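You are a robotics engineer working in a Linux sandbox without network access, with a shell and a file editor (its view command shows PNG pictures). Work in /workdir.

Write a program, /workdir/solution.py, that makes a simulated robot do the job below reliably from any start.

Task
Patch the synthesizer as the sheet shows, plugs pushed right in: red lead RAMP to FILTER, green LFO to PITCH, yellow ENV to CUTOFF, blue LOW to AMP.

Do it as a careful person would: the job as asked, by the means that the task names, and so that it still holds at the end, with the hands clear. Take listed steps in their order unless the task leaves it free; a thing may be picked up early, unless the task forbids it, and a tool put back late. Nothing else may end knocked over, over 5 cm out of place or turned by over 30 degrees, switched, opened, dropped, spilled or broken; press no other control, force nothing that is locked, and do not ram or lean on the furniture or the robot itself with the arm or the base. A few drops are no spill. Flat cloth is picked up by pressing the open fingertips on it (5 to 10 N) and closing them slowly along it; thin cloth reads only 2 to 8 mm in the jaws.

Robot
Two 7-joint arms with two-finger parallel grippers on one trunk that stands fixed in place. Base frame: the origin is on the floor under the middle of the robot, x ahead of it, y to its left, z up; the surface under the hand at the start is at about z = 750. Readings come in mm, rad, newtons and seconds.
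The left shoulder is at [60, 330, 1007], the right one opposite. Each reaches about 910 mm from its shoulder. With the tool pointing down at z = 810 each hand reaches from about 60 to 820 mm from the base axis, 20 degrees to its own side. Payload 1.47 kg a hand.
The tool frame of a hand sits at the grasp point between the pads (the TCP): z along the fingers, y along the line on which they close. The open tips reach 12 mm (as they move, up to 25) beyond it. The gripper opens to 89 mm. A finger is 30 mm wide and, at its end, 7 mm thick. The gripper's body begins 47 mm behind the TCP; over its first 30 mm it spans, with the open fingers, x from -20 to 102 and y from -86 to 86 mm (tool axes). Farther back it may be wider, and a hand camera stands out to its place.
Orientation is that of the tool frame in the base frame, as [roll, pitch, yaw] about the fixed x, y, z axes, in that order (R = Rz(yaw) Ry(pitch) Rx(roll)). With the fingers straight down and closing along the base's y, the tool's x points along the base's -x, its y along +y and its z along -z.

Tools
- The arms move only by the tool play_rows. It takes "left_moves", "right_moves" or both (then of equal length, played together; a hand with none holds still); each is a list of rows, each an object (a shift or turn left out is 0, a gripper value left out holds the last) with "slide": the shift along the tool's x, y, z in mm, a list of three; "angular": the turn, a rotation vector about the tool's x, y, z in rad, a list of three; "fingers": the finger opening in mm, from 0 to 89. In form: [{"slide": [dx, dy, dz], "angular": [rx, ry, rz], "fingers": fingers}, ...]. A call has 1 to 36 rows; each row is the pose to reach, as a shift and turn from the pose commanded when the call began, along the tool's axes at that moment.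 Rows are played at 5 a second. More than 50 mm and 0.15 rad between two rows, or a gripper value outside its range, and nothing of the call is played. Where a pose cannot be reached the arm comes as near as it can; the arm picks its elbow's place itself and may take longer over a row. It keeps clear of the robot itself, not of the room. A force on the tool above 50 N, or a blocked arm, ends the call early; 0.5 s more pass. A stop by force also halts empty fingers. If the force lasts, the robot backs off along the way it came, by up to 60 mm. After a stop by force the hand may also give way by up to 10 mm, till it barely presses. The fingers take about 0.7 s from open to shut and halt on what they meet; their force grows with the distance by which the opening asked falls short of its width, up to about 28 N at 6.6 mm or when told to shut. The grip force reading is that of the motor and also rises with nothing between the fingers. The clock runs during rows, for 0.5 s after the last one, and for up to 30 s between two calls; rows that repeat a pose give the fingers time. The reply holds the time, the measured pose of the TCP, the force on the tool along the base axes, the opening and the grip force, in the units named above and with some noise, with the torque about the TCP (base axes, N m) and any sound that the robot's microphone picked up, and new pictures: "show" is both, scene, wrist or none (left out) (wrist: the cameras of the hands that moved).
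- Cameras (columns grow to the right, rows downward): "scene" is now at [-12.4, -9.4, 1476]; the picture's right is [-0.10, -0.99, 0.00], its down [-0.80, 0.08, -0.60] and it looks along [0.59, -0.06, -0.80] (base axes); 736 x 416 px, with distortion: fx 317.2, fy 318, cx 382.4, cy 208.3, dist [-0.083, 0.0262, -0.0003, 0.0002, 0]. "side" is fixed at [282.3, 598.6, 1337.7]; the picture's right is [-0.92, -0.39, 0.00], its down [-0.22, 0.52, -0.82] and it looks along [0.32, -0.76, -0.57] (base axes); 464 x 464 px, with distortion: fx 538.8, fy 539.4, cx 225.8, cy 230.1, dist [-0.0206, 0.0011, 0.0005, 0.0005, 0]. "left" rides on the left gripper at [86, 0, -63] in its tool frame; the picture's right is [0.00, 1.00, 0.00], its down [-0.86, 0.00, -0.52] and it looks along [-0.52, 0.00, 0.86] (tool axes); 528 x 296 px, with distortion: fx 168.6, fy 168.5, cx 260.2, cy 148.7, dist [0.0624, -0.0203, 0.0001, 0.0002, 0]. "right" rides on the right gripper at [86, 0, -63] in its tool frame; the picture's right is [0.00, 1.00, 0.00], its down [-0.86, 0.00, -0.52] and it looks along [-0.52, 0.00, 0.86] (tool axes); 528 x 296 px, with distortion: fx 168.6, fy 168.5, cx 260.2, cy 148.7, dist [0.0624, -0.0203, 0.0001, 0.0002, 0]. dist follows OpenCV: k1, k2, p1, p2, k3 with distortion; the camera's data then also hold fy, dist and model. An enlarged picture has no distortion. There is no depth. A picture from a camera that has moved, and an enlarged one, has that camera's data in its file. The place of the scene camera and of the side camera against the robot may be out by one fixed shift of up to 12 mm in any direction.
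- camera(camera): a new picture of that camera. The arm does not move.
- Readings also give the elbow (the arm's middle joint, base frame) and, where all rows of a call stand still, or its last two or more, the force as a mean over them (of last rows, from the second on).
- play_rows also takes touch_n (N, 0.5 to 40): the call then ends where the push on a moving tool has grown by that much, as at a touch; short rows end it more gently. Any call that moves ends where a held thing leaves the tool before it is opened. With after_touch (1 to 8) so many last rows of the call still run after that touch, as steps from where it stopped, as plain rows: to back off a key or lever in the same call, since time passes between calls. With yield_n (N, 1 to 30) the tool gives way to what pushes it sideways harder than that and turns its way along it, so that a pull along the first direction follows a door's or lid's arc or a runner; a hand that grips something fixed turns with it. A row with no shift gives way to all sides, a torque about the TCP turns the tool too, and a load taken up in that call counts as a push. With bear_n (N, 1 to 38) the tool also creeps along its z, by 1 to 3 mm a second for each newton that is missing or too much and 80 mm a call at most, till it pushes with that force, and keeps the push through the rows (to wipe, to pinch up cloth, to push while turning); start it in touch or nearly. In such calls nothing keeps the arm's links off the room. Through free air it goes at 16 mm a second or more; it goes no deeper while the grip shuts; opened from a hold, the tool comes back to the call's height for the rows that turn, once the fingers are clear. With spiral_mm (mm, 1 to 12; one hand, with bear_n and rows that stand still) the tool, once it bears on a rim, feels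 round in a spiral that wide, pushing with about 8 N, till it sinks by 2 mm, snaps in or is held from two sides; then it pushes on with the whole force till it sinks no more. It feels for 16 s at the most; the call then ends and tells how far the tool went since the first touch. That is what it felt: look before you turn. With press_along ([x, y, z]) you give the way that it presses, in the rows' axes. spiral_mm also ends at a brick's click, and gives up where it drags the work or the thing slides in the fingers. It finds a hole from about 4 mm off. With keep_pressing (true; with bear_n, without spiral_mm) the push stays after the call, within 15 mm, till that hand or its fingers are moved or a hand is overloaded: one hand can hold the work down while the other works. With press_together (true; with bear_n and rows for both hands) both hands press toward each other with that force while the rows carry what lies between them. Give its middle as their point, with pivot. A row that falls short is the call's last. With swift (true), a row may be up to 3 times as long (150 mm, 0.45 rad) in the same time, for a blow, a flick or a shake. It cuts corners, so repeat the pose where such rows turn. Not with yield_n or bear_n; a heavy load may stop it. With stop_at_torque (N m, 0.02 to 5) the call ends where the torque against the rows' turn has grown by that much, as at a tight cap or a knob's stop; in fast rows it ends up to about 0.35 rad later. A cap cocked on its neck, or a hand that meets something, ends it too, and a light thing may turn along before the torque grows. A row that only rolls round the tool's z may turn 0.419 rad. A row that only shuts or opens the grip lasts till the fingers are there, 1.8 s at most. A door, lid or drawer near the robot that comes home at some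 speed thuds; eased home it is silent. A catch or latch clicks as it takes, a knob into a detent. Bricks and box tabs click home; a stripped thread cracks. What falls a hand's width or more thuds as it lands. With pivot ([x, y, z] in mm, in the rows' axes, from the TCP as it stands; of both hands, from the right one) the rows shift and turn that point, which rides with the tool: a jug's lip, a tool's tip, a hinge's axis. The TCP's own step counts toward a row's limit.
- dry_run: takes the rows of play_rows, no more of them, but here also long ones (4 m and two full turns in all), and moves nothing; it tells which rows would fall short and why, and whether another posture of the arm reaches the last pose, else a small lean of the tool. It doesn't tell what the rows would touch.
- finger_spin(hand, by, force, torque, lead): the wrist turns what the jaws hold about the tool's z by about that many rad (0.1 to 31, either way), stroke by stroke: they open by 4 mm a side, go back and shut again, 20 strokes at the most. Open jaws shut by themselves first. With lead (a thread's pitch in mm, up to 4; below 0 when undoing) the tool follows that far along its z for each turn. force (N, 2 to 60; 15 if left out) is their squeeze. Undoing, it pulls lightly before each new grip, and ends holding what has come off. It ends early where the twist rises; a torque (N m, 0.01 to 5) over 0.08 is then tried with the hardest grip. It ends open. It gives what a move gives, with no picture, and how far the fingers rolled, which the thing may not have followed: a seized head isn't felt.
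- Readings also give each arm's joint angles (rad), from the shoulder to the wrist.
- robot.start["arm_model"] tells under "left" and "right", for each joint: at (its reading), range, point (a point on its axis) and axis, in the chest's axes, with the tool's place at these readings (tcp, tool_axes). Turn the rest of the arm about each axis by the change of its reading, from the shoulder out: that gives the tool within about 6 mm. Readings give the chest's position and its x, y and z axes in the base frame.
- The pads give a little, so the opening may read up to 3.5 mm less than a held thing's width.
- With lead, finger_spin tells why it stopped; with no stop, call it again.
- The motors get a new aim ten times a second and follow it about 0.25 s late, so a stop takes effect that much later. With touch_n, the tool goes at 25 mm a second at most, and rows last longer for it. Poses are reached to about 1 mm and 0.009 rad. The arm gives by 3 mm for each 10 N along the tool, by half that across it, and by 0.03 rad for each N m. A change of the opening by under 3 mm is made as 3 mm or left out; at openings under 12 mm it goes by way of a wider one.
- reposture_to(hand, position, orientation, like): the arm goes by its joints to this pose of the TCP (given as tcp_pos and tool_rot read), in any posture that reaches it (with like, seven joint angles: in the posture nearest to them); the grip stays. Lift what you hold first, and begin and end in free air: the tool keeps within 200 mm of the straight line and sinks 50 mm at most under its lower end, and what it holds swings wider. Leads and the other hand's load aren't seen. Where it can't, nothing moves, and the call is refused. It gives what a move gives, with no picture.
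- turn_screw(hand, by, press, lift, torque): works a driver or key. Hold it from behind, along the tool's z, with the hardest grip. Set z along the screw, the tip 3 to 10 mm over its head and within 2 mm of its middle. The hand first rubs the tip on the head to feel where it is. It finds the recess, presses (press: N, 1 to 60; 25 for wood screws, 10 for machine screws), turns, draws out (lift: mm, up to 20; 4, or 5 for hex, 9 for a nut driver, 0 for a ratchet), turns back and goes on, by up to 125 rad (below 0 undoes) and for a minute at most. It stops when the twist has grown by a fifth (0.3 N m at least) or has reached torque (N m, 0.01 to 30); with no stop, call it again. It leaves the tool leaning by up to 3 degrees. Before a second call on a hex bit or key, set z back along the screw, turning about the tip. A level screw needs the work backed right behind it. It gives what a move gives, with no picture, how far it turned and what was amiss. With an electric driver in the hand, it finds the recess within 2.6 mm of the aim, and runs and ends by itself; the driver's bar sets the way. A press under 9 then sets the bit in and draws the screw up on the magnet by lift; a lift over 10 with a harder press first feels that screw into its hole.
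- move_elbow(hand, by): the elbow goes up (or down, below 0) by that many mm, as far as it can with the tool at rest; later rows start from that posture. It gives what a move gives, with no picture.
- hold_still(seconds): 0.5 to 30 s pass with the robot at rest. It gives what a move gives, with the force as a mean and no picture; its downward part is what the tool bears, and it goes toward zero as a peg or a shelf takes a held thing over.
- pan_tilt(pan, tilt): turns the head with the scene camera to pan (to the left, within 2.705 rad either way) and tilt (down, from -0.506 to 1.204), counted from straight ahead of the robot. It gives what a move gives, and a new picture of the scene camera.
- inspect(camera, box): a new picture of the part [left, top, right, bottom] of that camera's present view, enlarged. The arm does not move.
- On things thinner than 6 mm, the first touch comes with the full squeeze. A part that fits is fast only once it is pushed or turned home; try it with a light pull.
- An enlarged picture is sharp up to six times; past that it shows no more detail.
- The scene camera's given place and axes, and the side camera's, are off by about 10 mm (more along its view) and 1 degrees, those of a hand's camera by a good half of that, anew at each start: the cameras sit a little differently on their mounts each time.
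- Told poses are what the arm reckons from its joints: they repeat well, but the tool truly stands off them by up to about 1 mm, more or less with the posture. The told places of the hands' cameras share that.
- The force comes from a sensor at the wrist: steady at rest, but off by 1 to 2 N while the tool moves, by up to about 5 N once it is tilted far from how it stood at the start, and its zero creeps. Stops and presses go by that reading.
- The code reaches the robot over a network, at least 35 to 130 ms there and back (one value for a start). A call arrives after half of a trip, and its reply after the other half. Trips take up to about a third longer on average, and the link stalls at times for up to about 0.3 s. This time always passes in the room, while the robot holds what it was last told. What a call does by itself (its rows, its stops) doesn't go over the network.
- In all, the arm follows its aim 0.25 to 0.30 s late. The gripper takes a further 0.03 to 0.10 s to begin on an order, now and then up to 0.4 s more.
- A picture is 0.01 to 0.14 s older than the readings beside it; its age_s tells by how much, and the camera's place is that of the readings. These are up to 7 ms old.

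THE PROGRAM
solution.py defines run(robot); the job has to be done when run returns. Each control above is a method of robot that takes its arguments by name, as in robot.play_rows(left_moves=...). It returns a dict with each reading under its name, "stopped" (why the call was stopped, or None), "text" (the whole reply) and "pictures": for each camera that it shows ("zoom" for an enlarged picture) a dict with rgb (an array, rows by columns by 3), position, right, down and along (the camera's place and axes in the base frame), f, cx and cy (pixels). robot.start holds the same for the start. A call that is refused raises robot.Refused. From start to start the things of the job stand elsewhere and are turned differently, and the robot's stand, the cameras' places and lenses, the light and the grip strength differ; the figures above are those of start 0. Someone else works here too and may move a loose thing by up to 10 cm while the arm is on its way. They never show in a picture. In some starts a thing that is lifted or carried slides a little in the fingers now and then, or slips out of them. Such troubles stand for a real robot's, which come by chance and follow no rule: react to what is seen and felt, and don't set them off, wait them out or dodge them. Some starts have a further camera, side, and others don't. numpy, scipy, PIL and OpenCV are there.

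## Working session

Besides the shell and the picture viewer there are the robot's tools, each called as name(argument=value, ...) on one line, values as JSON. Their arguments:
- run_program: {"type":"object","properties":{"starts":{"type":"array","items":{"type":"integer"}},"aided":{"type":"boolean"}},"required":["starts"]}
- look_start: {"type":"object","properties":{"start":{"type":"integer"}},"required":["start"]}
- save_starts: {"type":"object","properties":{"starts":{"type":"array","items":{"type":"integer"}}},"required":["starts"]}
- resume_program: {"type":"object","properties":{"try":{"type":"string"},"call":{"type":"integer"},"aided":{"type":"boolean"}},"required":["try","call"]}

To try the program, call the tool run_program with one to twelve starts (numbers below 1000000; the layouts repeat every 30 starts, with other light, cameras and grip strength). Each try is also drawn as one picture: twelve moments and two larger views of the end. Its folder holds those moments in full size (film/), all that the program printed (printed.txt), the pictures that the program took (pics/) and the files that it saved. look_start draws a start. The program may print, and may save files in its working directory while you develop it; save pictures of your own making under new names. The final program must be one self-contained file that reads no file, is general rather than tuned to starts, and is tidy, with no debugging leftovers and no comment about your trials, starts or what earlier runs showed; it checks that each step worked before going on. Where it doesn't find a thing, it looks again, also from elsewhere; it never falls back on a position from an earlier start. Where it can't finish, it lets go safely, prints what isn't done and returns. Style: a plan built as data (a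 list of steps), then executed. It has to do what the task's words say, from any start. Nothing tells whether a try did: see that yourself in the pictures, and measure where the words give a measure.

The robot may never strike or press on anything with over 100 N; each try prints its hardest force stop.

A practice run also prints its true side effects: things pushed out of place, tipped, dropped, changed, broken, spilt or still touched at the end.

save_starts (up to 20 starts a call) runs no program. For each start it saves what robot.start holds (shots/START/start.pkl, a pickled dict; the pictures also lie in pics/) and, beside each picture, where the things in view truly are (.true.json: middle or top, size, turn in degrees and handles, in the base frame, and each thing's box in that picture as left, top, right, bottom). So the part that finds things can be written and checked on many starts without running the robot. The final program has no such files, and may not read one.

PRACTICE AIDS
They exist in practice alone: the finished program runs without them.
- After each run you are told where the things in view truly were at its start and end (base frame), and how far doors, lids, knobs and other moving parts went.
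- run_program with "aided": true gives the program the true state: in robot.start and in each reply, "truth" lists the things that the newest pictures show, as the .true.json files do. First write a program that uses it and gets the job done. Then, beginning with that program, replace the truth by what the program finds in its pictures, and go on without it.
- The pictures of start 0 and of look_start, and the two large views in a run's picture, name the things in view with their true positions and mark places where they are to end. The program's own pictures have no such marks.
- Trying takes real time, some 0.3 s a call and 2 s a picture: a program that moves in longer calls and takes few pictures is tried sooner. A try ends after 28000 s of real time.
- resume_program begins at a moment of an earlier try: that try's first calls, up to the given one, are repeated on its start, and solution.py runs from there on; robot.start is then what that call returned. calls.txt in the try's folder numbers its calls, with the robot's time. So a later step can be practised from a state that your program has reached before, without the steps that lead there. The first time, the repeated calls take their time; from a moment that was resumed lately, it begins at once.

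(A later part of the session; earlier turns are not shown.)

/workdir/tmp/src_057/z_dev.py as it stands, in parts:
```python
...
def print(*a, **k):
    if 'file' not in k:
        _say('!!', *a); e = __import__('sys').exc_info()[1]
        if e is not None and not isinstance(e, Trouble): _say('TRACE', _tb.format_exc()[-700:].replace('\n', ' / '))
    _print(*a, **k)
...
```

```bash
cd /workdir; python3 - <<'EOF'
import numpy as np, cv2, glob, itertools
E={1074:[(585,-31),(538,-77),(537,-32),(587,-121),(588,-166),(540,-167),(589,-211),(541,-212)],
1076:[(481,22),(530,67),(482,67),(529,-23),(528,-68),(480,-68),(480,-113),(527,-114)],
1077:[(507,-40),(548,11),(501,5),(561,-78),(520,-129),(567,-122),(573,-167),(526,-174)],
1078:[(626,52),(580,6),(578,51),(629,-38),(583,-84),(630,-83),(632,-127),(584,-129)],
1096:[(619,61),(578,9),(572,54),(632,-28),(591,-80),(638,-73),(597,-124),(645,-118)],
1079:[(643,11),(694,53),(646,56),(688,-37),(684,-82),(636,-78),(681,-127),(633,-123)],
1080:[(477,-47),(524,-2),(476,-2),(525,-92),(525,-137),(477,-137),(477,-182),(525,-182)],
1081:[(536,-49),(490,-96),(539,-139),(488,-51),(540,-184),(492,-186),(494,-231),(542,-229)],
1082:[(562,66),(611,110),(563,111),(609,20),(609,-25),(561,-24),(608,-70),(560,-69)],
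1083:[(563,25),(614,66),(607,-24),(566,69),(604,-69),(556,-65),(552,-110),(600,-114)],
1084:[(560,110),(507,70),(512,115),(549,20),(544,-24),(497,-19),(491,-64),(539,-69)]}
W=np.array([(0,90),(-48,45),(0,0),(-48,90),(0,-45),(-48,-45),(0,-90),(-48,-90)],float)
for n,p in E.items():
    p=np.array([q for i in range(0,8,2) for q in sorted(p[i:i+2],reverse=True)],float)
    a,b=(W-W.mean(0))@[1,1j],(p-p.mean(0))@[1,1j]; r=(b*a.conj()).sum(); r/=abs(r)
    print(n,'worst offset from the asked jack: %.1f mm'%np.abs(b-a*r).max())
ims=[]
for d in sorted(glob.glob('runs/06[01]_start*')):
    f=sorted(glob.glob(d+'/pics/*_zoom.png'),key=lambda s:int(s.split('/')[-1].split('_')[0]))[-1]
    im=cv2.resize(cv2.imread(f),(400,226),interpolation=cv2.INTER_AREA); cv2.putText(im,d[-4:],(5,20),0,0.7,(255,255,255),2); ims.append(im)
cv2.imwrite('tmp/ends.png',np.vstack([np.hstack(ims[i:i+4]) for i in (0,4,8)]))
EOF
```

```text
1074 worst offset from the asked jack: 0.1 mm
1076 worst offset from the asked jack: 0.8 mm
1077 worst offset from the asked jack: 0.5 mm
1078 worst offset from the asked jack: 0.6 mm
1096 worst offset from the asked jack: 0.6 mm
1079 worst offset from the asked jack: 0.5 mm
1080 worst offset from the asked jack: 0.5 mm
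1081 worst offset from the asked jack: 0.6 mm
1082 worst offset from the asked jack: 0.5 mm
1083 worst offset from the asked jack: 0.5 mm
1084 worst offset from the asked jack: 0.5 mm
```

View /workdir/tmp/ends.png

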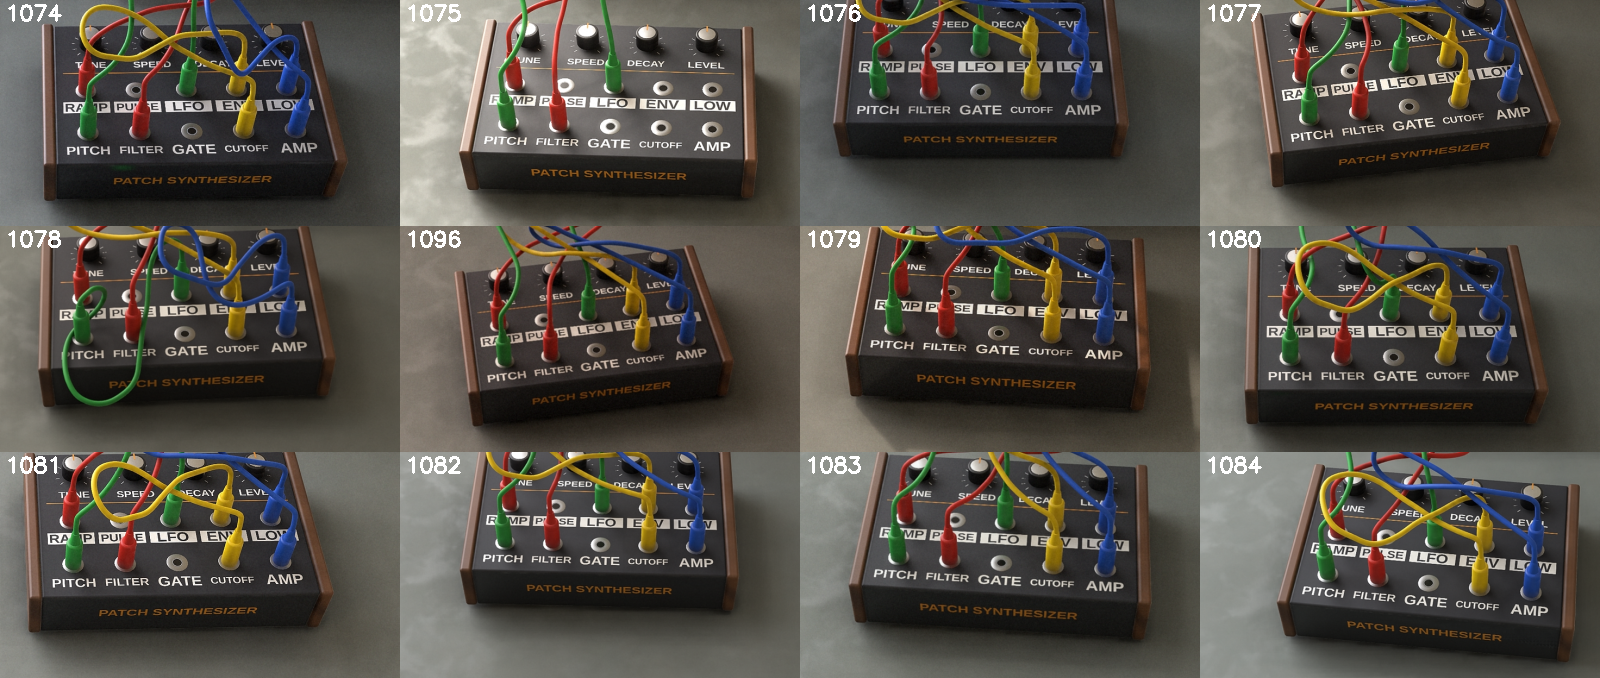

